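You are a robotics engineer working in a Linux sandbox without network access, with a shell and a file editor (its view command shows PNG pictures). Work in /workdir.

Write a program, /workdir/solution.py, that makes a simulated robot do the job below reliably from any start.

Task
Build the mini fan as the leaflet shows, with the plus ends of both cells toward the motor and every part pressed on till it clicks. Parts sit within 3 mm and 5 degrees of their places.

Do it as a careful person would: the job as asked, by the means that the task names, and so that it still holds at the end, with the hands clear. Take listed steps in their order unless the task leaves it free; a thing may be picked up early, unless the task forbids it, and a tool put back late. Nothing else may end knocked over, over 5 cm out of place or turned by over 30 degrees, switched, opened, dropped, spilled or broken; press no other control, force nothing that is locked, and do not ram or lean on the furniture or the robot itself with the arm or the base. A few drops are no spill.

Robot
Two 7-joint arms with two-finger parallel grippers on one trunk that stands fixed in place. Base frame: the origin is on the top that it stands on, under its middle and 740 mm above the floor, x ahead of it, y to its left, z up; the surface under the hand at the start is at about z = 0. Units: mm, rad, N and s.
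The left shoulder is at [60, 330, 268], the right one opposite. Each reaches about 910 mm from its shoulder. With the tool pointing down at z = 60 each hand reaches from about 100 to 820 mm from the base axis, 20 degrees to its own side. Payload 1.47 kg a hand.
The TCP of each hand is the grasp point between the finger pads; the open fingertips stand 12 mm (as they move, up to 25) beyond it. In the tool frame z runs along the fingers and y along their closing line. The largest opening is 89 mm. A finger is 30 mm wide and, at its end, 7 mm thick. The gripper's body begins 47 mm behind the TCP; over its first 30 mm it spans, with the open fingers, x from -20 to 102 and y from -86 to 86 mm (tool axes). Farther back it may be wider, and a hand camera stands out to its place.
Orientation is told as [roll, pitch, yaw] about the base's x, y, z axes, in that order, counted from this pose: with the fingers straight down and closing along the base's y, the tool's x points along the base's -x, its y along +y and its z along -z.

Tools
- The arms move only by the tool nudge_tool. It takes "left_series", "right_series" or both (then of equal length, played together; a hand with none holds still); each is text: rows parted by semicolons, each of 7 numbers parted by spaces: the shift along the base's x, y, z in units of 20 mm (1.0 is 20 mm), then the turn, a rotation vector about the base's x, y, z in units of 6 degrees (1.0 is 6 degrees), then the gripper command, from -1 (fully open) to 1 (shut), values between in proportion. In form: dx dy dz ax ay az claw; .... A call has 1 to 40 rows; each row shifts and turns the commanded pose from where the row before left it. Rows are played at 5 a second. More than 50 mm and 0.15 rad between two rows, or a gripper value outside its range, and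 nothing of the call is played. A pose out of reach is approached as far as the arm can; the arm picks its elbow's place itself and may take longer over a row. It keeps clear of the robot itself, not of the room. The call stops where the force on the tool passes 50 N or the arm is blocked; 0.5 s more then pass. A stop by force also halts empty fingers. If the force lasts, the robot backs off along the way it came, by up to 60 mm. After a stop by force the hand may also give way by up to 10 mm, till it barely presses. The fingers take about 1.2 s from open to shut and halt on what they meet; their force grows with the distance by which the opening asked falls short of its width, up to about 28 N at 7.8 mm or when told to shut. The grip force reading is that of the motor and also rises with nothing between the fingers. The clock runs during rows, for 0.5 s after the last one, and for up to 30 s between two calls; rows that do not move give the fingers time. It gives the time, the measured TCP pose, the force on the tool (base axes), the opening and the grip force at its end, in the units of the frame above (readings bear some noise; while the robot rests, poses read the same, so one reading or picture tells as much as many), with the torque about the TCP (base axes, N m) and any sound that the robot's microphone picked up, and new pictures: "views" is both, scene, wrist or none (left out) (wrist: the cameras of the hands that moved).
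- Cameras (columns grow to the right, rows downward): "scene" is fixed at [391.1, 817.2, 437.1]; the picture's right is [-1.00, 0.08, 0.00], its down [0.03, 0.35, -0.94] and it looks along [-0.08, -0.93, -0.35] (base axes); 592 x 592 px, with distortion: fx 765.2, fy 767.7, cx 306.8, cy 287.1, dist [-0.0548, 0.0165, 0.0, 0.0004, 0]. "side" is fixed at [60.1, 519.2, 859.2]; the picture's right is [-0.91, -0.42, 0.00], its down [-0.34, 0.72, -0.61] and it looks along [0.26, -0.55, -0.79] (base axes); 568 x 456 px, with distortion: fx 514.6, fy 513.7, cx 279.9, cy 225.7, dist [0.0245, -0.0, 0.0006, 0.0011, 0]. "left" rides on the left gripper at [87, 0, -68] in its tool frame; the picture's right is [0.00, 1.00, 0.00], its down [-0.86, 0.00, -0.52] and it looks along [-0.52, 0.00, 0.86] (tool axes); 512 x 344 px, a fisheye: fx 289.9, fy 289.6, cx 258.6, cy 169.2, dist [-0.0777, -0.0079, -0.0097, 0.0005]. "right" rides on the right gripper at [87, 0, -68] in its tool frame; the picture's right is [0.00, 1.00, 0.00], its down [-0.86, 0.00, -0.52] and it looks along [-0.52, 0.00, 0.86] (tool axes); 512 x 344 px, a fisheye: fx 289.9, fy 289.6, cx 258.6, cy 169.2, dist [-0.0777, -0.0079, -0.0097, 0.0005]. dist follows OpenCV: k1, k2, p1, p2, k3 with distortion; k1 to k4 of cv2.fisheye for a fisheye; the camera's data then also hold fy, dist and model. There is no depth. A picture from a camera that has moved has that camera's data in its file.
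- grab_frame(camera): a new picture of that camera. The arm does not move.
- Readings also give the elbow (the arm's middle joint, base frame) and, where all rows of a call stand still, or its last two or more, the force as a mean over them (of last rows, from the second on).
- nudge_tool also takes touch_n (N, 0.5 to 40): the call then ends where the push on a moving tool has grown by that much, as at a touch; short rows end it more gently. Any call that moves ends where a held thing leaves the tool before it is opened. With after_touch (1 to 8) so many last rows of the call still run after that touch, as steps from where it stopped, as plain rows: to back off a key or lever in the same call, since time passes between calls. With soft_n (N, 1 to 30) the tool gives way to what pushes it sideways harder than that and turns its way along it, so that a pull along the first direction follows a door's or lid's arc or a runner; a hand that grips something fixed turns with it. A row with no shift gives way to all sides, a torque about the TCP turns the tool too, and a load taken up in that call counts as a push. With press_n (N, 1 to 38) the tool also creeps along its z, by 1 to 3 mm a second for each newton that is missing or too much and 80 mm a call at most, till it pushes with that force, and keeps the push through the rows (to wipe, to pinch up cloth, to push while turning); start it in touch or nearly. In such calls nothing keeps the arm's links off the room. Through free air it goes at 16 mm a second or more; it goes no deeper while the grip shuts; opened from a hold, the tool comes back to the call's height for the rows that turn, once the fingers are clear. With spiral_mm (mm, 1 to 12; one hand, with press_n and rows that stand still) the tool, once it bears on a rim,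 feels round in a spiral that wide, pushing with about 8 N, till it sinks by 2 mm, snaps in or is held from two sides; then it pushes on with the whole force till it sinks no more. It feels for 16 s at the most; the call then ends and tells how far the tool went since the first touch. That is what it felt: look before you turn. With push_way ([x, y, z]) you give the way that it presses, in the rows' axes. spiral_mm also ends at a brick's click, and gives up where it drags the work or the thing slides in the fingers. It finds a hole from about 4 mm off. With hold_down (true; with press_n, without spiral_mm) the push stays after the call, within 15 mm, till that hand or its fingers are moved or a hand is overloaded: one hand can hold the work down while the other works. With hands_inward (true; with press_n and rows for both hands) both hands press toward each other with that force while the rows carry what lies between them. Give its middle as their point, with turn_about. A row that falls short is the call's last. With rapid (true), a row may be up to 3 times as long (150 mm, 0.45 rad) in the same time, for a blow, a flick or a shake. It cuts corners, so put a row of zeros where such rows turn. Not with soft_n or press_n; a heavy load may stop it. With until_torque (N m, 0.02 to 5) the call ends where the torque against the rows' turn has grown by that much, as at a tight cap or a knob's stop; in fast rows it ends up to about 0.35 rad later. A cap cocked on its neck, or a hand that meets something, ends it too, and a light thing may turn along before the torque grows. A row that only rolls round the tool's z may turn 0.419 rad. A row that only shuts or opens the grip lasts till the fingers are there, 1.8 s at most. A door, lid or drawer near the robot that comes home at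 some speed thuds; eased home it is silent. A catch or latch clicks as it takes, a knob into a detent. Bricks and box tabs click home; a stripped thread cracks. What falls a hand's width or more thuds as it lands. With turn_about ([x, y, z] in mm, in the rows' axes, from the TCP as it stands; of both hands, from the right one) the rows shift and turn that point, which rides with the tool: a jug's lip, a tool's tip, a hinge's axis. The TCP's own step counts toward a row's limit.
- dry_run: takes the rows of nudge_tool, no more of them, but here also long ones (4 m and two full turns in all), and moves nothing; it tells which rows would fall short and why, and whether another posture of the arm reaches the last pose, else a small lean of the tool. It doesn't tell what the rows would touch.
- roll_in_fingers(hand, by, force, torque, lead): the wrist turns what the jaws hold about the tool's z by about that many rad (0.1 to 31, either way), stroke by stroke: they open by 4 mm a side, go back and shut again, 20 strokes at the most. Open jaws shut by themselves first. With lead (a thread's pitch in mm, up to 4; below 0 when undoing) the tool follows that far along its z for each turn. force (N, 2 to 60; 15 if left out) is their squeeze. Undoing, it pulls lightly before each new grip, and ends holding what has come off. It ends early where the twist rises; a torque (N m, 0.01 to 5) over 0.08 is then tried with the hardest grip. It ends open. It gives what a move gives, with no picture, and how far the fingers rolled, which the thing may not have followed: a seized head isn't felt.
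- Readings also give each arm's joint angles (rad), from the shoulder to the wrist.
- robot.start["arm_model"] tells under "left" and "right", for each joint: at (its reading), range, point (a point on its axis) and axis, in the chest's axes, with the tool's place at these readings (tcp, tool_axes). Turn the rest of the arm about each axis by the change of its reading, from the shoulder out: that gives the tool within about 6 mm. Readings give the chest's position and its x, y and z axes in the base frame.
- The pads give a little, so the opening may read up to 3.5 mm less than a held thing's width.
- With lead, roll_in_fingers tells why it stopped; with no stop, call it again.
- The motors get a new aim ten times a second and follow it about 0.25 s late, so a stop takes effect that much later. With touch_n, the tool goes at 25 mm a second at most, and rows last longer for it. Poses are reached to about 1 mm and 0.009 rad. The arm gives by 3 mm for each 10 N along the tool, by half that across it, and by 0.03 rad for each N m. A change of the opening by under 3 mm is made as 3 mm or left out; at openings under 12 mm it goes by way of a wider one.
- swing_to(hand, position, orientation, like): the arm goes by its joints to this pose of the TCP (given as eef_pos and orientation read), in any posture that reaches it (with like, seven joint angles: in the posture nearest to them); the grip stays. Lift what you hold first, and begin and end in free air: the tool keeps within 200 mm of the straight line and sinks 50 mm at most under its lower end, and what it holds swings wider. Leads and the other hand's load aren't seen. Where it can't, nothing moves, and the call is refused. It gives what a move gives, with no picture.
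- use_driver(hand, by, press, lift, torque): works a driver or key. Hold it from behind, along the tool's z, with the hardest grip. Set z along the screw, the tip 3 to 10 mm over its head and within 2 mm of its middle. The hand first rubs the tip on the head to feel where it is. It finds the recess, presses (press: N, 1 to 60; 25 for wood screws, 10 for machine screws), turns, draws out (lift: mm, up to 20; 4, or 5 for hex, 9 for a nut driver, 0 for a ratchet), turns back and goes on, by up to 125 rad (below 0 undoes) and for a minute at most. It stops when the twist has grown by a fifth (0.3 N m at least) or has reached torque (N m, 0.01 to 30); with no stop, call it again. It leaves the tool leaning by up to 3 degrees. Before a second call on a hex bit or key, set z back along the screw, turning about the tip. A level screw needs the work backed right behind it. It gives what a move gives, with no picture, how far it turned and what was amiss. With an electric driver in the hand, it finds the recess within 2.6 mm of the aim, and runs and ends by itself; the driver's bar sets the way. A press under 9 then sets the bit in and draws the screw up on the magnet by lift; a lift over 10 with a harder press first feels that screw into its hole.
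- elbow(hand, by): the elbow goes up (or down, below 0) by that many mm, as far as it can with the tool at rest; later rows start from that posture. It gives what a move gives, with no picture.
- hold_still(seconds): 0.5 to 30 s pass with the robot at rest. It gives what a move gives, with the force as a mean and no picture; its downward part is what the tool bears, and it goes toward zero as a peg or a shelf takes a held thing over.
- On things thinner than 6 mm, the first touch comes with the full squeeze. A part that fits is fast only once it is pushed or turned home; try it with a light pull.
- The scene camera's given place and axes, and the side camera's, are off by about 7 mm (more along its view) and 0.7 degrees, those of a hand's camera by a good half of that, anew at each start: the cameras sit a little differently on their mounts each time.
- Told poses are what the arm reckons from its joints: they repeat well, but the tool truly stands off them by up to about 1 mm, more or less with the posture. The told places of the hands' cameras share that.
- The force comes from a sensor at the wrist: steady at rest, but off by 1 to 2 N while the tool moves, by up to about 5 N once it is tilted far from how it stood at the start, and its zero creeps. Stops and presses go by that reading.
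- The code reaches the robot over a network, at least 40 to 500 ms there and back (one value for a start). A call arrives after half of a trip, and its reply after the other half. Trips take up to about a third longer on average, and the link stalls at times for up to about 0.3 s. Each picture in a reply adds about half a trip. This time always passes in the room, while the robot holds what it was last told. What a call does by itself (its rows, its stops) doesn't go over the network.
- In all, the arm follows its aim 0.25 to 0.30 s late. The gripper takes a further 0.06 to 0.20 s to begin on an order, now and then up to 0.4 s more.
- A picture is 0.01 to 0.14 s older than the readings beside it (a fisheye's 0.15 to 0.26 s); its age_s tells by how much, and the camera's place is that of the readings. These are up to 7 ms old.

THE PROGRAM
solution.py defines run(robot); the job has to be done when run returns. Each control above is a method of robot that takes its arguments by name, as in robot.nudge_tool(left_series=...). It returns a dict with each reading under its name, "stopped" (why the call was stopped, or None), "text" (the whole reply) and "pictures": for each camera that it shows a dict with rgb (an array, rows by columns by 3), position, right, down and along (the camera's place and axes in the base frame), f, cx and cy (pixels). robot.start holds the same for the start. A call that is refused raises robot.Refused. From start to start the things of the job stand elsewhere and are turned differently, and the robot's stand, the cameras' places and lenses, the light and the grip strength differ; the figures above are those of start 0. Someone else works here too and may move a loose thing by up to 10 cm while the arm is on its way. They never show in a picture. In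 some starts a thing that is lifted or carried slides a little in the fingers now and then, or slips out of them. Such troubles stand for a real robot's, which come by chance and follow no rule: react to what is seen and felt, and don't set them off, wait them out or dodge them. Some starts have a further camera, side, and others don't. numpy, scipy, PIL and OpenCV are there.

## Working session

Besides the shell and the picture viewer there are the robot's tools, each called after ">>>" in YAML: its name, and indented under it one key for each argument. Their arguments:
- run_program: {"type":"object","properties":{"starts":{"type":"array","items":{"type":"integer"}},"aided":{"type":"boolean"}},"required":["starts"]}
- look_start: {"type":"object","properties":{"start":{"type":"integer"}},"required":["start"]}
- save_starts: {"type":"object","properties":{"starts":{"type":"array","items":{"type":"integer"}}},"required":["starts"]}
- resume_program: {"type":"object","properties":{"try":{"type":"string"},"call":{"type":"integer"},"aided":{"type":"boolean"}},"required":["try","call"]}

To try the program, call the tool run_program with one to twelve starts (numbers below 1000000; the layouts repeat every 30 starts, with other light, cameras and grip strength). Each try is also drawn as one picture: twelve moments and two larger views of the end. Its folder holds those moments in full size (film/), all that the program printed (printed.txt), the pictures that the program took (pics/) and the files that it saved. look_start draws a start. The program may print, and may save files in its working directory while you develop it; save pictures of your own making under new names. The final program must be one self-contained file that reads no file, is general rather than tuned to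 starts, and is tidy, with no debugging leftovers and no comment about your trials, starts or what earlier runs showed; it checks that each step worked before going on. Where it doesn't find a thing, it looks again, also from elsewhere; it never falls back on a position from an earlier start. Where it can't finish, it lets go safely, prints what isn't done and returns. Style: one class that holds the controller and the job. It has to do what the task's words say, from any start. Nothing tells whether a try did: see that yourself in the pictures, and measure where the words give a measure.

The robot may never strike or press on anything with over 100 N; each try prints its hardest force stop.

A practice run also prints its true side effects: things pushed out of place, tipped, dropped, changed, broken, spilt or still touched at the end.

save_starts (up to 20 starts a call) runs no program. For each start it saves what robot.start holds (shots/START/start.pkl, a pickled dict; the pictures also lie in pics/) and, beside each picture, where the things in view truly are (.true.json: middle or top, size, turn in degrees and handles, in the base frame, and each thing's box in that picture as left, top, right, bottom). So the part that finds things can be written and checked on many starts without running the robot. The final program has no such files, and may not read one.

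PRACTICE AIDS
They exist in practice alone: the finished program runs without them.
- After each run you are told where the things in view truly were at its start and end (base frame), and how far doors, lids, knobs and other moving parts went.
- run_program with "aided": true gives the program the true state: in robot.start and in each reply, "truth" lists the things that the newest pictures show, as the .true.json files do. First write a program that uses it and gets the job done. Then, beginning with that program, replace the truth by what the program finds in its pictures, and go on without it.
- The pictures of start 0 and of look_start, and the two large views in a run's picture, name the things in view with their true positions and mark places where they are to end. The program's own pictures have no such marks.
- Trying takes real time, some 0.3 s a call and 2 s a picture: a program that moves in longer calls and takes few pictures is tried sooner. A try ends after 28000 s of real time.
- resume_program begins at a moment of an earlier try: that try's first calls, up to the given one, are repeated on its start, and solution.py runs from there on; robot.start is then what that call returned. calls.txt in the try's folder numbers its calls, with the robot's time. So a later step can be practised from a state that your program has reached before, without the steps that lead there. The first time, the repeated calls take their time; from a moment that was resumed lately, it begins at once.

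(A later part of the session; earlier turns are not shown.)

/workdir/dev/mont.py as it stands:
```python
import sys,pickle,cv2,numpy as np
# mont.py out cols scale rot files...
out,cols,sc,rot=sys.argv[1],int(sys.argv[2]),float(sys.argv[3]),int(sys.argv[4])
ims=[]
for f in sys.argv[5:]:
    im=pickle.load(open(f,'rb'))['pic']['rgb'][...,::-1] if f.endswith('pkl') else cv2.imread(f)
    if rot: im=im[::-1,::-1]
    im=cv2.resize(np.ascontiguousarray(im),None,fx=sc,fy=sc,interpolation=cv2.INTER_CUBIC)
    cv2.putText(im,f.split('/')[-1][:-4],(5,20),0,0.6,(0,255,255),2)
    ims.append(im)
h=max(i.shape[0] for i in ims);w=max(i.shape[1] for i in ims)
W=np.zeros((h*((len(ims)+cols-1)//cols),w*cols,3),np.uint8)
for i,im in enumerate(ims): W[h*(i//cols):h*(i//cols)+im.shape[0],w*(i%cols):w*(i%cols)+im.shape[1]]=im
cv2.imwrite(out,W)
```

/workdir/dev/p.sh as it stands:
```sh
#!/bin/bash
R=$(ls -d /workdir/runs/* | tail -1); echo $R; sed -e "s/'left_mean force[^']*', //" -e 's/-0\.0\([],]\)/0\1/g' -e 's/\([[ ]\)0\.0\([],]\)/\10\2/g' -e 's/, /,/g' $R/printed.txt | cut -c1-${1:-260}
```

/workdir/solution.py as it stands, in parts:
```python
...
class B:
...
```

```bash
cd /workdir; dev/p.sh 330 | sed -e 's/\[[-0-9.,]*,1\.5[67][0-9]*\]//' -e 's/T \[[^]]*\]//' ; cd runs/012_start0; python3 ../../dev/mont.py ../../m1.png 3 1.0 1 a0.pkl a1.pkl a3.pkl a4.pkl a5.pkl b7.pkl c1.pkl c3.pkl c7.pkl
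```

```text
/workdir/runs/012_start0
swing t 6.7 [329.9,280.3,279.9] [329.9,280.3,279.9]  F [-0.1,0,0.1]  w 88.7 g 0.1 
[0.361,-0.724,-0.134,2.499,-0.089,1.361,-1.29] [-83.1,391.1,522.0]
[215,280] 160 every row is in reach
[215,330] 160 every row is in reach
[180,260] 160 every row is in reach
[215,280] 130 every row is in reach
[215,330] 130 every row is in reach
[180,260] 130 every row is in reach
[215,280] 110 every row is in reach
[215,330] 110 every row is in reach
[180,260] 110 every row is in reach
[215,280] 90 every row is in reach
[215,330] 90 left hand would fall short: row 1 (row 1: the arm would meet the robot's body; short by 9.0 mm and 0.0 rad; no clear posture reaches the last pose from here; it does with the tool turned by [-0.192,0.192,0] rad about the base axes)
[180,260] 90 left hand would fall short: row 1 (row 1: joint 2,4 at its end (1 is at the shoulder); short by 8.0 mm and 0.0 rad; another posture of the arm reaches the last pose)
[215,280] 54 left hand would fall short: row 1 (row 1: joint 2,4 at its end (1 is at the shoulder); short by 5.0 mm and 0.0 rad; another posture of the arm reaches the last pose)
[215,330] 54 left hand would fall short: row 1 (row 1: joint 2,4 at its end (1 is at the shoulder); short by 13.0 mm and 0.0 rad; no clear posture reaches the last pose from here; it does with the tool turned by [-0.192,0.192,0] rad about the base axes)
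[180,260] 54 left hand would fall short: row 1 (row 1: joint 2,4 at its end (1 is at the shoulder); short by 32.0 mm and 0.0 rad; another posture of the arm reaches the last pose)
above t 9.9 [265.0,230.0,110.0] [264.3,229.7,109.8]  F [-0.1,-0.2,0.1]  w 36.0 g 0.1 
[0.459,-0.738,-0.002,3.016,-0.003,0.869,-1.108] [-82.1,400.0,520.1]
down t 11.4 [265.0,230.0,54.0] [264.4,230.0,53.5]  F [-0.5,-0.1,0.2]  w 36.0 g 0.0 
   TRUE [([215.0,230.0,32.0],-90.0,2,[25.0,39.0]),([265.0,230.0,32.0],-90.0,2,[25.0,39.0])]
grip t 12.9 [265.0,230.0,54.0] [264.4,230.0,53.6]  F [0.2,-0.2,-0.1]  w 13.9 g 28.0 ['right_mean force: [-0.25,-0.55,-0.04]']
   TRUE [([215.0,230.0,32.0],-90.0,2,[25.0,39.0]),([265.0,230.0,32.0],-91.0,2,[25.0,40.0])]
lift t 14.1 [265.0,230.0,104.0] [264.3,230.1,104.3]  F [0.2,0,-0.6]  w 13.9 g 28.0 
   TRUE [([215.0,230.0,32.0],-90.0,2,[25.0,39.0]),([265.0,230.0,83.0],-90.0,2,[75.0,90.0])]
over t 16.2 [310.0,50.7,104.0] [310.1,49.6,104.1]  F [-0.1,0,-0.3]  w 13.9 g 27.4 
[0.613,-0.108,0.232,2.553,0.038,0.696,-0.764] [69.1,309.0,565.1]
over t 17.1 [310.0,50.7,78.0] [309.7,50.8,77.5]  F [0,0.4,-0.2]  w 13.9 g 28.1 
   TRUE [([215.0,230.0,32.0],-90.0,2,[25.0,39.0]),([310.0,51.0,56.0],-90.0,2,[49.0,63.0])]
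in t 18.0 [310.0,50.7,77.0] [309.3,50.4,76.7]  F [0,0.1,-0.1]  w 13.9 g 27.7 
in t 18.8 [310.0,50.7,76.0] [309.5,50.5,75.6]  F [-0.1,-0.1,-0.1]  w 13.9 g 28.4 
in t 19.7 [310.0,50.7,75.0] [309.1,50.4,74.6]  F [0.1,-0.1,-0.2]  w 13.9 g 28.3 
in t 20.6 [310.0,50.7,74.0] [309.4,50.5,73.5]  F [0.2,-0.1,-0.2]  w 13.9 g 28.2 
in t 21.4 [310.0,50.7,73.0] [309.4,50.5,73.6]  F [0.1,0,-0.2]  w 13.9 g 27.8 
in t 22.2 [310.0,50.7,72.0] [309.5,50.5,72.2]  F [0.2,0.2,-0.2]  w 13.9 g 27.4 
in t 23.0 [310.0,50.7,71.0] [309.8,50.3,71.4]  F [-0.3,0.5,1.4]  w 13.9 g 28.4 
in t 23.8 [310.0,50.8,70.0] [309.9,50.2,70.9]  F [-0.5,0.7,2.5]  w 13.9 g 27.8 
in t 24.7 [309.6,51.2,69.0] [309.7,50.2,70.5]  F [-0.6,0.9,3.6]  w 13.9 g 28.3 
in t 25.6 [309.2,51.7,68.0] [309.7,50.3,70.4]  F [0.4,-0.7,3.6]  w 13.9 g 28.1 
in t 26.4 [309.0,51.9,67.0] [309.9,50.5,69.6]  F [-0.2,-0.1,5.1]  w 13.9 g 28.0 
in t 27.2 [308.6,52.2,66.0] [309.7,50.4,68.2]  F [-0.1,0,4.9]  w 13.9 g 28.3 
in t 28.0 [308.3,52.6,65.0] [309.6,50.5,68.0]  F [1.2,-1.7,4.2]  w 13.9 g 27.7 
in t 28.9 [308.2,52.7,64.0] [309.4,50.8,67.0]  F [1.0,-1.8,4.9]  w 13.9 g 27.9 
in t 29.7 [308.0,52.7,63.0] [309.4,50.9,66.4]  F [1.2,-1.8,5.0]  w 13.9 g 27.7 ['heard: snap']
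   TRUE [([215.0,230.0,32.0],-90.0,2,[25.0,39.0]),([310.0,51.0,45.0],-90.0,3,[37.0,52.0])]
in t 30.6 [307.9,52.8,62.0] [309.3,50.8,65.6]  F [1.2,-1.7,5.9]  w 13.9 g 28.0 
in t 31.5 [307.8,52.9,61.0] [309.3,50.8,65.5]  F [0.8,-1.4,7.0]  w 13.9 g 27.9 
in t 32.3 [307.6,53.0,60.0] [309.3,50.8,65.4]  F [0,-0.4,9.5]  w 13.9 g 28.0 
in t 33.1 [307.3,53.3,59.0] [309.4,50.8,65.3]  F [-0.9,0.4,12.3]  w 13.9 g 27.6 
in t 34.0 [306.9,53.7,58.0] [309.3,50.8,65.3]  F [0.3,1.2,13.8]  w 13.9 g 27.8 
in t 34.8 [306.6,54.2,57.0] [309.3,50.9,65.2]  F [-0.6,0.3,15.6]  w 13.9 g 28.1 
   TRUE [([215.0,230.0,32.0],-90.0,2,[25.0,39.0]),([310.0,51.0,44.0],-90.0,3,[36.0,51.0])]
relax t 35.7 [309.3,50.9,64.7] [309.5,50.7,65.3]  F [-0.8,1.1,3.6]  w 13.9 g 27.6 
open t 37.4 [309.3,50.9,64.7] [309.5,50.8,65.3]  F [0.2,0,0.1]  w 25.8 g 0.1 ['right_mean force: [-0.19,-0.59,-0.02]']
lift t 38.2 [309.3,50.9,94.7] [308.7,50.7,94.5]  F [0.1,-0.2,-0.2]  w 25.8 g 0.0 
   TRUE [([215.0,230.0,32.0],-90.0,2,[25.0,39.0]),([310.0,51.0,44.0],-90.0,2,[37.0,52.0])]
in t 41.4 [310.0,50.7,78.0] [309.8,50.4,77.5]  F [0.1,0.1,0.2]  w 0.0 g 21.3 
in t 42.2 [310.0,50.7,77.0] [309.9,50.2,76.4]  F [0,0,0]  w 0.0 g 21.7 
in t 43.0 [310.0,50.7,76.0] [310.1,50.3,75.2]  F [0,-0.1,0]  w 0.0 g 21.9 
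in t 43.9 [310.0,50.7,75.0] [310.1,50.4,75.2]  F [0.1,-0.1,0]  w 0.0 g 21.7 
in t 44.7 [310.0,50.7,74.0] [310.3,50.2,75.0]  F [0.4,0.1,2.0]  w 0.0 g 21.7 
in t 45.5 [309.8,51.1,73.0] [310.3,50.1,74.9]  F [-0.8,1.2,5.3]  w 0.0 g 21.7 
in t 46.3 [309.3,51.6,72.0] [310.3,50.2,74.8]  F [0,0.1,6.4]  w 0.0 g 21.9 
in t 47.1 [309.0,51.9,71.0] [310.4,50.2,74.7]  F [-0.7,0.9,8.6]  w 0.0 g 22.1 
in t 48.0 [308.6,52.4,70.0] [310.0,50.4,74.9]  F [0.3,-0.4,9.5]  w 0.0 g 22.0 
in t 48.8 [308.4,52.7,69.0] [310.1,50.4,74.9]  F [-0.3,0.4,11.7]  w 0.0 g 21.6 
in t 49.6 [308.0,53.1,68.0] [310.2,50.3,74.7]  F [-1.0,1.2,14.1]  w 0.0 g 22.5 
in t 50.5 [307.6,53.6,67.0] [310.1,50.4,74.7]  F [-0.2,-0.2,15.1]  w 0.0 g 22.2 
in t 51.3 [307.3,53.9,66.0] [310.2,50.4,74.6]  F [-0.9,0.6,17.3]  w 0.0 g 21.9 
in t 52.1 [306.8,54.3,65.0] [310.1,50.4,74.6]  F [0.3,1.1,19.1]  w 0.0 g 21.7 
   TRUE [([215.0,230.0,32.0],-90.0,2,[25.0,40.0]),([310.0,51.0,44.0],-90.0,2,[36.0,51.0])]
relax t 53.1 [310.1,50.4,74.1] [310.1,50.2,75.1]  F [-0.3,0.6,3.5]  w 0.0 g 21.7 
   TRUE [([215.0,230.0,32.0],-90.0,2,[25.0,40.0]),([310.0,51.0,44.0],-90.0,3,[36.0,52.0])]
above t 56.2 [215.0,230.0,110.0] [214.4,230.2,109.7]  F [0,-0.1,-0.1]  w 36.0 g 0.1 
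[0.543,-1.047,0.044,3.14,0.042,1.049,-1.033] [-136.0,445.9,459.9]
down t 58.0 [215.0,230.0,54.0] [214.7,230.1,53.3]  F [0.5,-0.3,0.1]  w 36.0 g 0.1 
   TRUE [([215.0,230.0,32.0],-90.0,2,[25.0,40.0]),([310.0,51.0,44.0],-90.0,3,[36.0,52.0])]
grip t 59.5 [215.0,230.0,54.0] [214.5,230.2,53.2]  F [0.2,-0.1,0.3]  w 13.9 g 28.2 ['right_mean force: [-0.2,-0.51,-0.12]']
   TRUE [([215.0,230.0,32.0],-90.0,2,[25.0,39.0]),([310.0,51.0,44.0],-90.0,3,[36.0,52.0])]
lift t 60.8 [215.0,230.0,104.0] [214.8,230.1,103.4]  F [-0.3,0,-0.6]  w 13.9 g 27.8 
   TRUE [([215.0,230.0,83.0],-90.0,2,[75.0,90.0]),([310.0,51.0,44.0],-90.0,3,[36.0,52.0])]
over t 62.7 [310.0,106.7,104.0] [310.2,106.4,103.7]  F [-0.1,0.5,0]  w 13.9 g 27.8 
[1.841,-0.522,-1.143,2.648,-0.654,0.848,-0.342] [139.8,439.9,533.2]
over t 63.6 [310.0,106.7,78.0] [310.3,106.8,77.7]  F [0,0,0]  w 13.9 g 27.8 
   TRUE [([311.0,107.0,56.0],-90.0,2,[49.0,64.0]),([310.0,51.0,44.0],-90.0,3,[36.0,52.0])]
in t 64.5 [310.0,106.7,77.0] [310.0,106.6,76.8]  F [0.3,0.1,-0.2]  w 13.9 g 27.9 
in t 65.3 [310.0,106.7,76.0] [309.9,106.7,75.5]  F [0.2,-0.1,-0.3]  w 13.9 g 27.5 
in t 66.2 [310.0,106.7,75.0] [309.9,106.7,74.1]  F [0.2,0,-0.2]  w 13.9 g 28.0 
in t 67.0 [310.0,106.7,74.0] [310.0,107.0,73.3]  F [0.2,0,-0.1]  w 13.9 g 28.1 
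in t 67.8 [310.0,106.7,73.0] [309.9,106.9,73.4]  F [0.1,0,-0.1]  w 13.9 g 28.2 
in t 68.6 [310.0,106.7,72.0] [310.0,106.7,71.7]  F [0.2,0.1,0.2]  w 13.9 g 28.1 
in t 69.5 [310.0,106.7,71.0] [310.2,106.6,71.2]  F [-0.1,0.5,1.5]  w 13.9 g 28.3 
in t 70.3 [310.0,106.8,70.0] [309.9,106.7,70.6]  F [-0.4,1.4,3.2]  w 13.9 g 28.0 
in t 71.1 [309.6,107.3,69.0] [309.7,106.7,69.9]  F [0.5,1.4,4.0]  w 13.9 g 28.0 
in t 71.9 [309.3,107.8,68.0] [309.7,106.8,69.8]  F [0.5,-0.3,4.7]  w 13.9 g 27.8 
in t 72.8 [309.1,108.0,67.0] [309.8,106.7,69.2]  F [0.1,0,6.0]  w 13.9 g 28.2 
in t 73.6 [308.7,108.3,66.0] [309.7,106.7,68.1]  F [0.4,-0.3,4.8]  w 13.9 g 28.2 
in t 74.4 [308.5,108.6,65.0] [309.3,106.9,67.1]  F [1.7,-1.9,4.6]  w 13.9 g 27.7 
in t 75.2 [308.4,108.6,64.0] [309.2,107.1,66.1]  F [0.8,-0.2,4.8]  w 13.9 g 27.6 ['heard: snap']
   TRUE [([310.0,107.0,44.0],-90.0,2,[37.0,52.0]),([310.0,51.0,44.0],-90.0,3,[36.0,52.0])]
in t 76.2 [308.2,108.9,63.0] [309.2,107.2,65.6]  F [0.1,-1.5,5.9]  w 13.9 g 28.1 
in t 77.0 [307.9,109.0,62.0] [309.1,107.3,65.6]  F [1.6,-1.5,6.7]  w 13.9 g 28.1 
in t 77.8 [307.8,109.0,61.0] [309.1,107.3,65.1]  F [0.6,-0.3,9.8]  w 13.9 g 28.3 
in t 78.6 [307.5,109.3,60.0] [309.1,107.3,65.0]  F [-0.3,1.0,13.2]  w 13.9 g 28.2 
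in t 79.5 [307.1,109.7,59.0] [309.2,107.2,64.8]  F [-1.4,2.4,16.6]  w 13.9 g 28.2 
   TRUE [([310.0,107.0,44.0],-90.0,2,[36.0,51.0]),([310.0,51.0,44.0],-90.0,3,[36.0,52.0])]
relax t 80.4 [309.2,107.2,64.3] [309.3,107.0,65.0]  F [-0.5,1.9,4.6]  w 13.9 g 27.7 
open t 82.1 [309.2,107.2,64.3] [309.3,107.0,65.1]  F [0.2,0,-0.1]  w 25.8 g 0.0 ['right_mean force: [-0.14,-0.54,0.01]']
lift t 83.0 [309.2,107.2,94.3] [308.5,107.6,93.8]  F [0.2,-0.2,-0.3]  w 25.8 g 0.0 
   TRUE [([310.0,107.0,44.0],-90.0,2,[37.0,51.0]),([310.0,51.0,44.0],-90.0,3,[37.0,52.0])]
in t 86.0 [310.0,106.7,78.0] [310.0,106.8,77.1]  F [0.2,-0.1,-0.4]  w 0.0 g 21.8 
in t 86.8 [310.0,106.7,77.0] [309.9,106.7,77.1]  F [0.2,-0.1,-0.1]  w 0.0 g 21.5 
in t 87.6 [310.0,106.7,76.0] [310.1,106.8,76.0]  F [0.2,-0.2,-0.3]  w 0.0 g 21.6 
in t 88.4 [310.0,106.7,75.0] [310.2,106.8,75.2]  F [0.5,0,0.4]  w 0.0 g 22.2 
in t 89.3 [310.0,106.7,74.0] [310.2,106.6,75.0]  F [-0.3,0.6,2.7]  w 0.0 g 22.0 
in t 90.1 [309.6,107.1,73.0] [310.2,106.5,74.9]  F [0.7,1.8,5.3]  w 0.0 g 21.8 
in t 90.9 [309.4,107.7,72.0] [310.3,106.5,74.8]  F [-0.2,0.9,7.4]  w 0.0 g 22.4 
in t 91.8 [309.0,108.1,71.0] [310.2,106.5,74.7]  F [0.8,1.9,9.8]  w 0.0 g 22.1 
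in t 92.6 [308.8,108.7,70.0] [310.0,106.5,74.8]  F [-0.1,0.8,12.0]  w 0.0 g 22.0 
in t 93.4 [308.5,109.1,69.0] [310.2,106.5,74.6]  F [-1.0,1.9,15.0]  w 0.0 g 21.7 
in t 94.2 [308.0,109.7,68.0] [310.1,106.5,74.6]  F [-0.1,0.7,16.6]  w 0.0 g 21.9 
in t 95.1 [307.6,110.1,67.0] [310.2,106.5,74.5]  F [-0.9,1.9,19.6]  w 0.0 g 22.2 
in t 95.9 [307.1,110.7,66.0] [310.1,106.5,74.5]  F [-0.4,0.5,21.2]  w 0.0 g 22.1 
in t 96.7 [306.8,111.0,65.0] [310.1,106.5,74.4]  F [-1.1,1.4,24.4]  w 0.0 g 21.6 
   TRUE [([310.0,106.0,44.0],-90.0,3,[36.0,51.0]),([310.0,50.0,44.0],-91.0,4,[36.0,52.0])]
relax t 97.7 [310.1,106.5,73.9] [309.6,106.1,75.0]  F [0.1,1.2,4.2]  w 0.0 g 22.3 
   TRUE [([310.0,106.0,44.0],-90.0,5,[36.0,52.0]),([310.0,50.0,44.0],-91.0,4,[37.0,52.0])]
above t 100.3 [370.0,230.0,110.0] [369.5,231.0,109.6]  F [0.1,0,-0.2]  w 49.3 g 0.0 
down t 101.7 [370.0,230.0,56.0] [370.0,230.0,56.0]  F [0.3,-0.1,0]  w 49.3 g 0.1 
   TRUE [([370.0,230.0,35.0],-90.0,0,[25.0,45.0])]
grip t 103.2 [370.0,230.0,56.0] [369.3,230.4,55.4]  F [0.1,-0.2,-0.1]  w 25.5 g 27.4 ['right_mean force: [-0.16,-0.59,-0.04]']
   TRUE [([370.0,230.0,35.0],-90.0,0,[25.0,45.0])]
lift t 104.4 [370.0,230.0,106.0] [369.2,230.7,105.7]  F [0.2,-0.1,-0.6]  w 25.5 g 27.8 
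over t 106.2 [310.0,78.7,106.0] [310.1,78.6,106.1]  F [0.1,-0.1,-0.5]  w 25.5 g 27.9 
over t 107.0 [310.0,78.7,88.0] [309.8,79.4,87.7]  F [0.1,-0.2,-0.3]  w 25.5 g 28.0 
   TRUE [([310.0,79.0,68.0],-90.0,0,[58.0,78.0])]
over t 109.0 [310.0,78.7,70.0] [309.4,79.0,69.2]  F [0.1,-0.2,-0.5]  w 25.5 g 28.1 
in t 109.8 [310.0,78.7,69.0] [309.7,78.7,68.5]  F [0.2,-0.2,-0.4]  w 25.5 g 27.6 
in t 110.7 [310.0,78.7,68.0] [309.8,78.8,67.5]  F [0.1,-0.2,-0.4]  w 25.5 g 27.4 
in t 111.5 [310.0,78.7,67.0] [309.8,78.8,66.6]  F [0.3,-0.3,0.6]  w 25.5 g 28.2 
in t 112.3 [310.0,78.7,66.0] [309.8,78.5,66.6]  F [-0.6,0.3,3.2]  w 25.5 g 27.8 
in t 113.2 [309.6,79.1,65.0] [309.8,78.5,66.5]  F [0.2,-0.2,5.2]  w 25.5 g 28.0 
in t 114.0 [309.3,79.4,64.0] [309.9,78.5,66.5]  F [-0.9,1.0,8.5]  w 25.5 g 27.7 
in t 114.8 [308.9,79.8,63.0] [309.9,78.4,66.4]  F [-0.2,2.2,11.5]  w 25.5 g 28.0 
in t 115.6 [308.5,80.5,62.0] [309.9,78.4,66.3]  F [-0.8,1.6,14.3]  w 25.5 g 28.0 
in t 116.5 [308.1,81.0,61.0] [310.0,78.4,66.3]  F [-2.1,0.5,16.6]  w 25.5 g 27.6 
in t 117.3 [307.4,81.4,60.0] [309.8,79.0,65.2]  F [0.5,0.2,13.5]  w 25.5 g 28.1 ['heard: snap']
   TRUE [([310.0,78.0,45.0],-90.0,0,[35.0,55.0])]
relax t 118.2 [309.8,79.0,64.7] [309.9,78.9,65.2]  F [-0.3,1.9,4.3]  w 25.5 g 27.8 
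open t 119.9 [309.8,79.0,64.7] [309.8,78.9,65.2]  F [0.2,-0.3,0]  w 41.5 g 0.1 ['right_mean force: [-0.18,-0.61,-0.05]']
lift t 120.9 [309.8,79.0,104.7] [309.9,79.4,103.9]  F [-0.1,-0.3,-0.4]  w 41.5 g 0.0 
   TRUE [([310.0,78.0,45.0],-90.0,0,[35.0,55.0])]
in t 124.1 [310.0,78.7,83.0] [309.6,78.8,82.2]  F [0.2,-0.2,-0.3]  w 0.0 g 22.9 
in t 124.9 [310.0,78.7,82.0] [309.7,78.8,81.2]  F [0.3,-0.2,-0.1]  w 0.0 g 22.9 
in t 125.7 [310.0,78.7,81.0] [309.8,78.9,80.0]  F [0.3,-0.4,0]  w 0.0 g 22.3 
in t 126.5 [310.0,78.7,80.0] [309.8,79.0,80.0]  F [0.3,-0.4,-0.1]  w 0.0 g 22.7 
in t 127.4 [310.0,78.7,79.0] [310.0,79.0,79.1]  F [-0.4,0.9,3.4]  w 0.0 g 21.5 
in t 128.2 [309.6,79.2,78.0] [310.0,79.1,79.0]  F [0.4,-0.4,4.5]  w 0.0 g 22.1 
in t 129.1 [309.4,79.4,77.0] [310.0,79.0,78.9]  F [-0.3,1.1,8.0]  w 0.0 g 22.2 
in t 130.0 [309.0,79.9,76.0] [310.0,79.0,78.9]  F [-0.3,0.9,7.8]  w 0.0 g 21.7 
in t 130.8 [308.6,80.4,75.0] [310.0,79.1,78.9]  F [0.5,-0.4,9.4]  w 0.0 g 21.8 
in t 131.6 [308.4,80.6,74.0] [310.0,79.1,78.8]  F [-0.4,0.7,12.4]  w 0.0 g 22.0 
in t 132.4 [308.0,81.0,73.0] [310.1,79.1,78.7]  F [-1.4,2.0,16.0]  w 0.0 g 22.0 
in t 133.3 [307.5,81.7,72.0] [310.1,79.1,78.7]  F [-0.4,0.5,17.4]  w 0.0 g 22.2 
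in t 134.1 [307.1,82.0,71.0] [310.1,79.1,78.6]  F [-1.4,1.6,20.7]  w 0.0 g 22.1 
in t 134.9 [306.6,82.6,70.0] [310.0,79.2,78.6]  F [-0.5,0.2,22.1]  w 0.0 g 21.8 
in t 135.7 [306.2,83.0,69.0] [310.2,78.7,78.6]  F [-1.6,1.4,25.4]  w 0.0 g 21.9 
in t 136.6 [305.6,83.5,68.0] [310.1,78.7,78.6]  F [-1.1,0.1,27.0]  w 0.0 g 21.9 
in t 137.4 [305.2,83.8,67.0] [310.0,78.7,78.6]  F [0.4,0.8,29.1]  w 0.0 g 22.1 
in t 138.2 [304.9,84.3,66.0] [310.0,78.7,78.5]  F [-0.9,2.1,32.6]  w 0.0 g 22.1 
in t 139.1 [304.4,84.9,65.0] [310.1,78.7,78.5]  F [-2.0,1.3,35.0]  w 0.0 g 22.2 
in t 139.9 [303.8,85.4,64.0] [310.0,78.7,78.5]  F [-1.3,2.4,37.4]  w 0.0 g 22.1 
   TRUE [([310.0,78.0,45.0],-90.0,0,[35.0,55.0])]
relax t 140.8 [310.0,78.7,78.0] [310.1,78.6,79.1]  F [0.6,1.4,4.5]  w 0.0 g 21.9 
   TRUE [([310.0,78.0,45.0],-90.0,0,[35.0,55.0])]
```

View /workdir/m1.png

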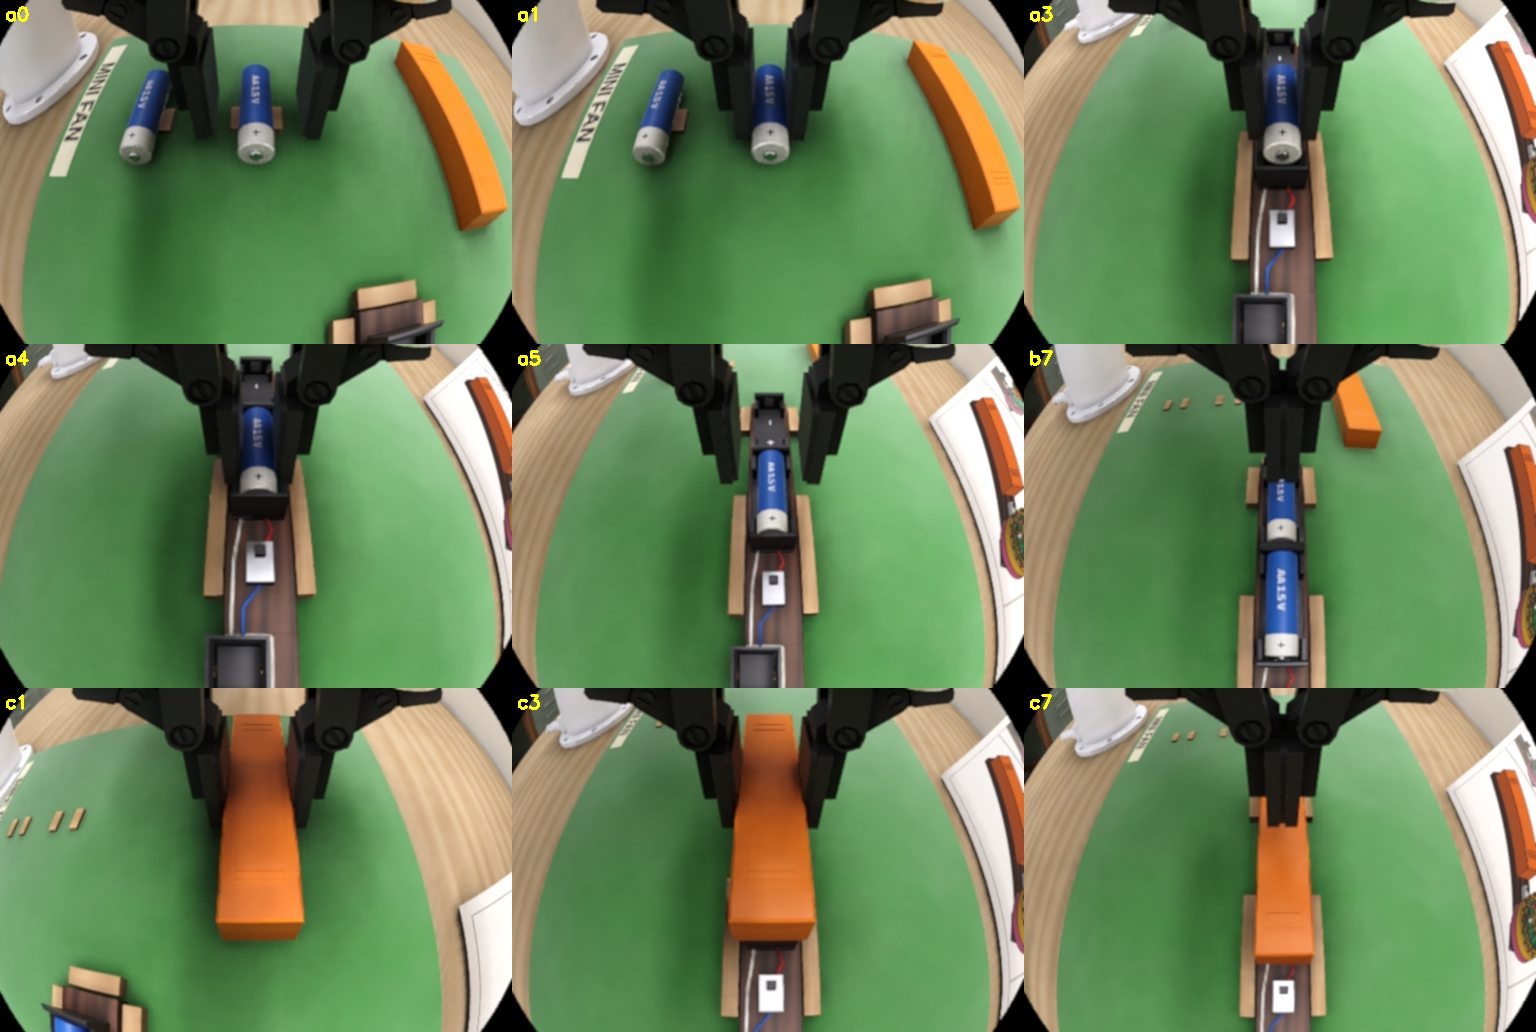

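```bash
mkdir -p /workdir/dev && cd /workdir && cat > dev/aided1.py <<'EOF'
import math, pickle
import numpy as np
from scipy.spatial.transform import Rotation as Rot
SIDE={'left':1,'right':-1}
HALF=math.pi/2
PARTS=[
 dict(name='motor',hand='right',width=15,rest=0,hold=42,seat=(-8,-115.5,3),entry=13,top=24.6,press=8,carry=36),
 dict(name='dish',hand='right',width=58,rest=0,hold=23.7,seat=(-8,-115.5,16),entry=12,top=12,press=48,carry=46),
 dict(name='propeller',hand='right',width=46,rest=10,hold=25,seat=(-8,-115.5,30),entry=7,top=11,press=0,carry=46),
 dict(name='cage',hand='right',width=59,rest=0,hold=23.5,seat=(-8,-115.5,24),entry=5,top=22,press=0,carry=50),
 dict(name='cell',hand='left',width=14,rest=0,hold=28.5,seat=(0,-28,12),entry=14,top=14,press=0,carry=36),
 dict(name='cell',hand='left',width=14,rest=0,hold=28.5,seat=(0,28,12),entry=14,top=14,press=0,carry=36),
 dict(name='cover',hand='left',width=26,rest=0,hold=31,seat=(0,0,10),entry=16,top=20,press=0,carry=36)]
def ext(w): return 12+math.sqrt(55**2-(35.465-(88.7-w)/2)**2)-42.04
class J:
    def __init__(s,r):
        s.r=r; s.now=r.start; s.aim={}; s.yaw={}; s.claw={h:-1 for h in SIDE}; s.T={}; s.heard=[]; s.pics=[]
        for h in SIDE: s.yaw[h]=0; s.sync(h)
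        s.note(r.start)
    def note(s,rep):
        tr=rep.get('truth') or []
        cells=[t for t in tr if 'cell' in t['name']]
        if cells: s.T['cells']=cells
        for t in tr: s.T[t['name'].split()[-1]]=t
    def pos(s,h): return np.array(s.now[h+'_eef_pos'],float)
    def F(s,h): return np.array(s.now[h+'_contact_force'],float)
    def sync(s,h):
        s.aim[h]=s.pos(h); o=s.now[h+'_orientation']
        s.yaw[h]+=(o[2]-s.yaw[h]+math.pi)%(2*math.pi)-math.pi
    def take(s,h,rep):
        s.now=rep
        for l in rep['text'].split('\n'):
            if l.startswith('heard'): s.heard.append(l); print('      ',rep['time_s'],l)
        if rep['stopped'] or 'out of reach' in rep['text']:
            print('      ',rep['time_s'],'STOP',[l[:250] for l in rep['text'].split('\n') if 'stopped' in l or 'reach' in l]); s.sync(h)
    def move(s,h,p,yaw=None,step=30,w=None,**k):
        yaw=s.yaw[h] if yaw is None else yaw
        if w is not None: s.claw[h]=float(np.clip(1-2*w/88.7,-1,1))
        d=np.array(p,float)-s.aim[h]; dy=yaw-s.yaw[h]
        n=max(1,math.ceil(np.linalg.norm(d)/step),math.ceil(abs(dy)/0.14))
        row='%.5f %.5f %.5f 0 0 %.5f %.4f'%(*(d/n/20),math.degrees(dy)/n/6,s.claw[h])
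        s.aim[h]=s.aim[h]+d; s.yaw[h]=yaw
        s.take(h,s.r.nudge_tool(**{h+'_series':';'.join([row]*n)},**k))
    def by(s,h,d,**k): s.move(h,s.aim[h]+np.array(d),**k)
    def shot(s,h,tag,name=None):
        rep=s.r.grab_frame(camera=h); s.note(rep)
        s.pics.append(dict(tag=tag,hand=h,pic=rep['pictures'][h],state={k:v for k,v in s.now.items() if k not in('pictures','truth')},truth=rep.get('truth')))
        tr=[t for t in rep.get('truth') or [] if name and name in t['name']]
        if tr:
            t=min(tr,key=lambda t:np.linalg.norm(np.array(t['centre'])-s.pos(h)))
            print('  ',tag,s.now['time_s'],'tcp',s.pos(h).tolist(),'true',t['centre'],'rel',np.round(np.array(t['centre'])-s.pos(h),1).tolist(),t['yaw'],t['tilt'],'w',s.now[h+'_opening'],'g',s.now[h+'_grasp_force'])
            return t
        if name: print('  ',tag,'not seen')
    def home(s,h):
        g=SIDE[h]; p=s.pos(h)
        s.move(h,[min(p[0],400),p[1],max(p[2],350)])
        az=-0.85
        s.take(h,s.r.swing_to(hand=h,position=[280,520*g,340],orientation=[0,0,g*HALF],like=[-0.7,-0.5,0,2.2,0,1.4,-2.3]))
        s.yaw[h]=g*HALF; s.sync(h); print('home',h,s.now[h+'_joint angles'],s.pos(h))
    def park(s,h):
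        g=SIDE[h]; p=s.aim[h]
        s.move(h,[p[0],p[1],220]); s.move(h,[300,520*g,320],g*HALF,step=45)
    def touch(s,h,xy):
        s.move(h,[*xy,62],w=30); f0=s.F(h)
        s.move(h,[*xy,54])
        for i in range(12):
            s.by(h,[0,0,-1])
            if (s.F(h)-f0)[2]>3: break
        print('board z',h,round(s.pos(h)[2]-ext(30),2),(s.F(h)-f0).round(1))
        s.by(h,[0,0,80],w=89)
    def calib(s,h,C):
        g=SIDE[h]
        s.move(h,[C[0]+70,C[1]-40*g*-1,130],g*HALF,step=45)
        s.touch(h,(C[0]+70,C[1]+40*g))
        for i,(psi,fw,sd,z) in enumerate([(90,20,0,125),(90,-10,50,110),(0,50,0,110),(0,0,-30,130),(180,50,0,110),(180,10,30,130)]):
            y=g*math.radians(psi); f=np.array([math.cos(y),math.sin(y)]); l=np.array([-f[1],f[0]])
            s.move(h,[*(C+fw*f+sd*l),z],y,step=45); s.shot(h,f'cal{i}')
    def push(s,h,xy,seat,fmax,f0,tag):
        sh=np.array([60,330*SIDE[h]]); rad=s.pos(h)[:2]-sh; rad/=np.linalg.norm(rad)
        n=len(s.heard); log=[]; touched=False
        for i in range(45):
            F=s.F(h)-f0; p=s.pos(h); log.append('%.1f:%.0f'%(p[2]-seat,F[2]))
            if any('snap' in x for x in s.heard[n:]): print('   ',tag,'snap',' '.join(log),(p[:2]-xy).round(1)); return True
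            if F[2]>fmax or p[2]<seat-3 or (F[2]>10 and p[2]>seat+3.3): break
            if np.linalg.norm(F)>1.2: touched=True
            dz=1.0 if (F[2]>1 and F[2]<5) else 1.5
            lat=0.15*F[:2]-(0.45*dz*rad if F[2]>1.5 else 0) if np.linalg.norm(F)>1.2 else (np.zeros(2) if touched else 0.5*(xy-p[:2]))
            s.by(h,[*lat,-dz])
        print('   ',tag,'NO snap',' '.join(log),(p[:2]-xy).round(1)); return False
    def fit(s,k,P,C):
        h=P['hand']; g=SIDE[h]; nm=P['name']; tag=f'{k}{nm}'; Y=g*HALF
        def where():
            if nm=='cell':
                c=[t for t in s.T['cells'] if t['centre'][2]<38]
                return max(c,key=lambda t:t['centre'][0]) if c else s.T['cell']
            return s.T[nm]
        if nm=='cell': s.move(h,[s.B[0]-50,s.B[1]+205,200],Y,w=89); s.shot(h,tag+'_pre')
        for attempt in range(3):
            t=where(); xy=np.array(t['centre'][:2]); f=np.array([0,g])
            s.move(h,[*(xy+f*45),125],Y,w=89,step=45); s.shot(h,tag+'_look0',nm)
            s.move(h,[*xy,100],Y); s.shot(h,tag+'_look1',nm)
            t=where()
            if np.linalg.norm(np.array(t['centre'][:2])-xy)<2: break
            print('   MOVED',xy,t)
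        Yg=Y+math.radians((t['yaw']+90+90)%180-90)
        zg=25+P['rest']+P['hold']
        s.move(h,[*xy,zg+25],Yg,w=min(P['width']+20,89)); s.move(h,[*xy,zg],step=10); s.shot(h,tag+'_down',nm)
        s.move(h,s.aim[h],w=0); off=xy-s.pos(h)[:2]; hold=s.pos(h)[2]-25-P['rest']; s.shot(h,tag+'_grip',nm)
        zc=25+P['carry']+hold
        s.move(h,[*xy,zc],step=15); s.shot(h,tag+'_lift',nm)
        tx=C+np.array(P['seat'][:2])-np.array([0,off[1]]); seat=25+P['seat'][2]+hold
        s.move(h,[*tx,zc],Y,step=25); t=s.shot(h,tag+'_over',nm)
        s.move(h,[*tx,seat+P['entry']+2.5],step=8); f0=s.F(h); t=s.shot(h,tag+'_entry',nm)
        if s.now[h+'_opening']<P['width']-5: print('   LOST'); s.move(h,[*tx,160],w=89); s.shot(h,tag+'_lost',nm); return False
        ok=s.push(h,tx,seat,22,f0,tag)
        s.move(h,s.pos(h)+[0,0,0]); s.shot(h,tag+'_in',nm)
        s.move(h,s.aim[h],w=min(89,P['width']+14)); s.by(h,[0,0,30],step=15)
        if not ok:
            tz=25+P['seat'][2]+P['top']+ext(P['press']); tx=C+np.array(P['seat'][:2])
            s.move(h,[*tx,max(s.aim[h][2],tz+15)],w=P['press']); s.move(h,[*tx,tz+5]); f0=s.F(h)
            ok=s.push(h,tx,tz,28,f0,tag+' press'); s.move(h,s.pos(h)+[0,0,20])
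        s.move(h,[*(C+[0,-20 if h=='right' else 20]),135],w=89); s.shot(h,tag+'_done',nm)
        return ok
    def run(s):
        s.B=np.array(s.T['board']['centre'][:2]); C=s.B+[10,53.7]; print('board',s.B)
        s.home('left'); s.home('right')
        s.move('right',[270,-60,300],0,step=45); s.shot('right','over_r')
        s.calib('right',C)
        for k,P in enumerate(PARTS):
            if k==4:
                s.park('right'); s.move('left',[270,150,300],0,step=45); s.shot('left','over_l'); s.calib('left',C)
            if not s.fit(k,P,C): print('FAILED',P['name'])
        s.park('left')
def run(robot):
    j=J(robot)
    try: j.run()
    finally: pickle.dump(j.pics,open('data.pkl','wb'))
EOF
cp dev/aided1.py solution.py
```

```text
(no output)
```

>>> run_program:
  starts: [3,8]
  aided: true

```text
start 3: the program ran to its end; ended at 307 s after 304 calls; force stops 0; side effects: none; picture: runs/013_start3/film.png
truly, at the start (base frame, mm): fan motor middle [280.0, -45.0, 42.0], turned -90.0 degrees; guard dish middle [285.0, -120.0, 31.0], turned -90.0 degrees; fan propeller middle [370.0, -40.0, 41.0], turned -90.0 degrees; guard cage middle [385.0, -120.0, 36.0], turned -90.0 degrees; blue cell middle [265.0, 330.0, 32.0], turned -90.0 degrees; blue cell middle [315.0, 330.0, 32.0], turned -90.0 degrees; battery cover middle [420.0, 330.0, 35.0], turned -90.0 degrees; mini fan leaflet middle [626.0, 144.0, 133.0], turned -86.0 degrees; fan stick middle [357.0, 145.0, 38.0], turned -90.0 degrees; mini fan board middle [350.0, 125.0, 21.0], turned -90.0 degrees
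truly, at the end (base frame, mm): fan motor middle [352.0, 62.0, 45.0], turned -90.0 degrees; guard dish middle [352.0, 62.0, 47.0], turned -89.0 degrees; fan propeller middle [352.0, 62.0, 61.0], turned -89.0 degrees; guard cage middle [352.0, 62.0, 60.0], turned -89.0 degrees; blue cell middle [359.0, 206.0, 45.0], turned -90.0 degrees; blue cell middle [359.0, 150.0, 44.0], turned -90.0 degrees; battery cover middle [359.0, 178.0, 45.0], turned -90.0 degrees
8, 198.0, 134.4] true [359.0, 150.0, 44.0] rel [1.2, -48.0, -90.4] -90.0 4 w 88.4 g 0.0
   5cell_look0 241.3 tcp [263.3, 374.1, 124.0] true [265.0, 330.0, 32.0] rel [1.7, -44.1, -92.0] -90.0 3 w 88.4 g 0.1
   5cell_look1 242.7 tcp [263.1, 329.2, 99.1] true [265.0, 330.0, 32.0] rel [1.9, 0.8, -67.1] -90.0 3 w 88.4 g 0.0
   5cell_down 245.5 tcp [263.3, 329.5, 53.0] true [265.0, 330.0, 32.0] rel [1.7, 0.5, -21.0] -90.0 3 w 34.3 g 0.1
   5cell_grip 247.2 tcp [264.2, 329.4, 53.4] true [264.0, 330.0, 33.0] rel [-0.2, 0.6, -20.4] -90.0 9 w 14.0 g 27.7
   5cell_lift 248.7 tcp [263.4, 329.7, 88.9] true [263.0, 330.0, 68.0] rel [-0.4, 0.3, -20.9] -90.0 9 w 14.0 g 27.7
   5cell_over 251.0 tcp [358.5, 204.4, 88.8] true [358.0, 205.0, 68.0] rel [-0.5, 0.6, -20.8] -90.0 9 w 14.0 g 28.1
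   5cell_entry 252.0 tcp [358.6, 205.7, 81.1] true [358.0, 206.0, 60.0] rel [-0.6, 0.3, -21.1] -90.0 9 w 14.0 g 28.2
       263.7 heard: snap
    5cell snap 15.7:0 14.6:-0 13.0:-1 11.9:-0 9.4:-0 8.1:-0 6.8:-0 5.8:-0 5.3:3 4.9:3 4.3:5 3.3:7 3.0:8 0.3:7 [-0.9  0.9]
   5cell_in 264.6 tcp [358.9, 207.0, 65.7] true [359.0, 208.0, 45.0] rel [0.1, 1.0, -20.7] -90.0 9 w 14.0 g 27.6
   5cell_done 269.2 tcp [358.7, 198.3, 134.5] true [359.0, 207.0, 45.0] rel [0.3, 8.7, -89.5] -90.0 9 w 88.4 g 0.0
   6cover_look0 271.8 tcp [418.6, 374.2, 124.4] true [420.0, 330.0, 35.0] rel [1.4, -44.2, -89.4] -90.0 0 w 88.4 g 0.1
   6cover_look1 273.9 tcp [418.7, 329.9, 100.1] true [420.0, 330.0, 35.0] rel [1.3, 0.1, -65.1] -90.0 0 w 88.4 g 0.1
   6cover_down 276.2 tcp [418.5, 329.8, 55.6] true [420.0, 330.0, 35.0] rel [1.5, 0.2, -20.6] -90.0 0 w 46.0 g 0.1
   6cover_grip 277.8 tcp [418.3, 329.5, 55.5] true [418.0, 330.0, 35.0] rel [-0.3, 0.5, -20.5] -90.0 0 w 25.5 g 27.7
   6cover_lift 279.3 tcp [418.3, 329.9, 91.1] true [418.0, 330.0, 71.0] rel [-0.3, 0.1, -20.1] -90.0 0 w 25.5 g 27.6
   6cover_over 281.6 tcp [357.6, 178.0, 90.5] true [357.0, 179.0, 70.0] rel [-0.6, 1.0, -20.5] -90.0 0 w 25.5 g 28.2
   6cover_entry 282.6 tcp [357.9, 177.8, 83.7] true [358.0, 178.0, 63.0] rel [0.1, 0.2, -20.7] -90.0 0 w 25.5 g 28.0
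       297.6 heard: snap
    6cover snap 18.2:0 16.5:0 15.4:0 13.2:-0 12.2:0 10.8:-0 9.3:-0 7.0:-0 6.0:0 4.6:-0 3.2:-0 1.6:0 1.4:2 1.3:6 1.2:10 1.2:11 1.1:14 0.0:17 [0. 0.]
   6cover_in 298.4 tcp [359.2, 178.0, 65.5] true [359.0, 178.0, 45.0] rel [-0.2, 0.0, -20.5] -90.0 0 w 25.5 g 27.3
   6cover_done 302.6 tcp [358.2, 198.0, 134.9] true [359.0, 178.0, 45.0] rel [0.8, -20.0, -89.9] -90.0 0 w 88.9 g 0.0

start 8: the program ran to its end; ended at 286 s after 275 calls; force stops 0; side effects: none; picture: runs/013_start8/film.png
truly, at the start (base frame, mm): fan motor middle [230.0, -95.0, 42.0], turned -90.0 degrees; guard dish middle [235.0, -170.0, 31.0], turned -90.0 degrees; fan propeller middle [320.0, -90.0, 41.0], turned -90.0 degrees; guard cage middle [335.0, -170.0, 36.0], turned -90.0 degrees; blue cell middle [215.0, 280.0, 32.0], turned -90.0 degrees; blue cell middle [265.0, 280.0, 32.0], turned -90.0 degrees; battery cover middle [370.0, 280.0, 35.0], turned -90.0 degrees; mini fan leaflet middle [581.0, 119.0, 133.0], turned -90.0 degrees; fan stick middle [307.0, 95.0, 38.0], turned -90.0 degrees; mini fan board middle [300.0, 75.0, 21.0], turned -90.0 degrees
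truly, at the end (base frame, mm): fan motor middle [302.0, 14.0, 45.0], turned -90.0 degrees; guard dish middle [302.0, 14.0, 47.0], turned -90.0 degrees; fan propeller middle [325.0, -97.0, 40.0], turned -65.0 degrees; guard cage middle [302.0, 14.0, 60.0], turned -94.0 degrees; blue cell middle [215.0, 280.0, 32.0], turned -90.0 degrees; blue cell middle [309.0, 102.0, 44.0], turned -89.0 degrees; battery cover middle [309.0, 130.0, 45.0], turned -90.0 degrees
.3]
   4cell_done 227.1 tcp [308.8, 149.0, 134.1] true [310.0, 102.0, 48.0] rel [1.2, -47.0, -86.1] -89.0 9 w 70.0 g 0.1
FAILED cell
   5cell_look0 232.2 tcp [214.2, 325.5, 123.0] true [215.0, 280.0, 32.0] rel [0.8, -45.5, -91.0] -90.0 3 w 88.8 g 0.1
   5cell_look1 233.5 tcp [213.4, 280.6, 98.8] true [215.0, 280.0, 32.0] rel [1.6, -0.6, -66.8] -90.0 3 w 88.8 g 0.1
       236.4 STOP ['left hand out of reach, approached as far as the arm can: row 2 (row 2: joint 2, 4 at its end (1 is at the shoulder); short by 3.0 mm and 0.0 rad)']
   5cell_down 236.4 tcp [215.3, 279.5, 63.3] true [215.0, 280.0, 32.0] rel [-0.3, 0.5, -31.3] -90.0 3 w 34.0 g 0.1
   5cell_grip 238.1 tcp [215.2, 279.6, 63.3] true [215.0, 280.0, 32.0] rel [-0.2, 0.4, -31.3] -90.0 1 w 0.0 g 22.1
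   5cell_lift 239.7 tcp [215.2, 280.1, 99.1] true [215.0, 280.0, 32.0] rel [-0.2, -0.1, -67.1] -90.0 2 w 0.0 g 21.4
   5cell_over 242.1 tcp [310.8, 156.4, 99.2] true [310.0, 102.0, 48.0] rel [-0.8, -54.4, -51.2] -89.0 9 w 0.0 g 21.2
   5cell_entry 243.2 tcp [310.5, 156.4, 91.7] true [310.0, 102.0, 48.0] rel [-0.5, -54.4, -43.7] -89.0 9 w 0.0 g 21.8
   LOST
   5cell_lost 244.8 tcp [310.5, 156.5, 160.7] true [310.0, 102.0, 48.0] rel [-0.5, -54.5, -112.7] -89.0 9 w 68.8 g 0.0
FAILED cell
   6cover_look0 247.6 tcp [370.8, 324.0, 125.0] true [370.0, 280.0, 35.0] rel [-0.8, -44.0, -90.0] -90.0 0 w 88.8 g 0.2
   6cover_look1 249.7 tcp [370.5, 280.2, 99.7] true [370.0, 280.0, 35.0] rel [-0.5, -0.2, -64.7] -90.0 0 w 88.8 g 0.2
   6cover_down 252.7 tcp [370.7, 280.6, 55.8] true [370.0, 280.0, 35.0] rel [-0.7, -0.6, -20.8] -90.0 0 w 46.0 g 0.1
   6cover_grip 254.5 tcp [370.7, 280.6, 56.0] true [370.0, 280.0, 35.0] rel [-0.7, -0.6, -21.0] -90.0 0 w 25.6 g 26.7
   6cover_lift 256.1 tcp [370.1, 280.4, 92.2] true [370.0, 280.0, 71.0] rel [-0.1, -0.4, -21.2] -90.0 0 w 25.6 g 27.5
   6cover_over 258.5 tcp [310.3, 129.5, 92.6] true [310.0, 129.0, 72.0] rel [-0.3, -0.5, -20.6] -90.0 0 w 25.6 g 26.9
   6cover_entry 259.6 tcp [310.4, 129.6, 84.3] true [309.0, 130.0, 64.0] rel [-1.4, 0.4, -20.3] -90.0 0 w 25.6 g 26.5
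       276.3 heard: snap
    6cover snap 18.3:0 17.6:0 16.0:-0 13.8:-0 12.6:-0 11.6:0 10.3:0 8.2:0 6.8:0 5.6:-0 3.5:-0 2.1:0 1.1:2 1.1:3 1.0:5 1.0:7 0.9:12 0.8:14 -0.2:16 [-0.2  0.5]
   6cover_in 277.2 tcp [309.9, 129.8, 65.9] true [309.0, 130.0, 45.0] rel [-0.9, 0.2, -20.9] -90.0 0 w 25.6 g 26.7
   6cover_done 281.6 tcp [309.6, 148.8, 135.0] true [309.0, 130.0, 45.0] rel [-0.6, -18.8, -90.0] -90.0 0 w 88.8 g 0.1
```

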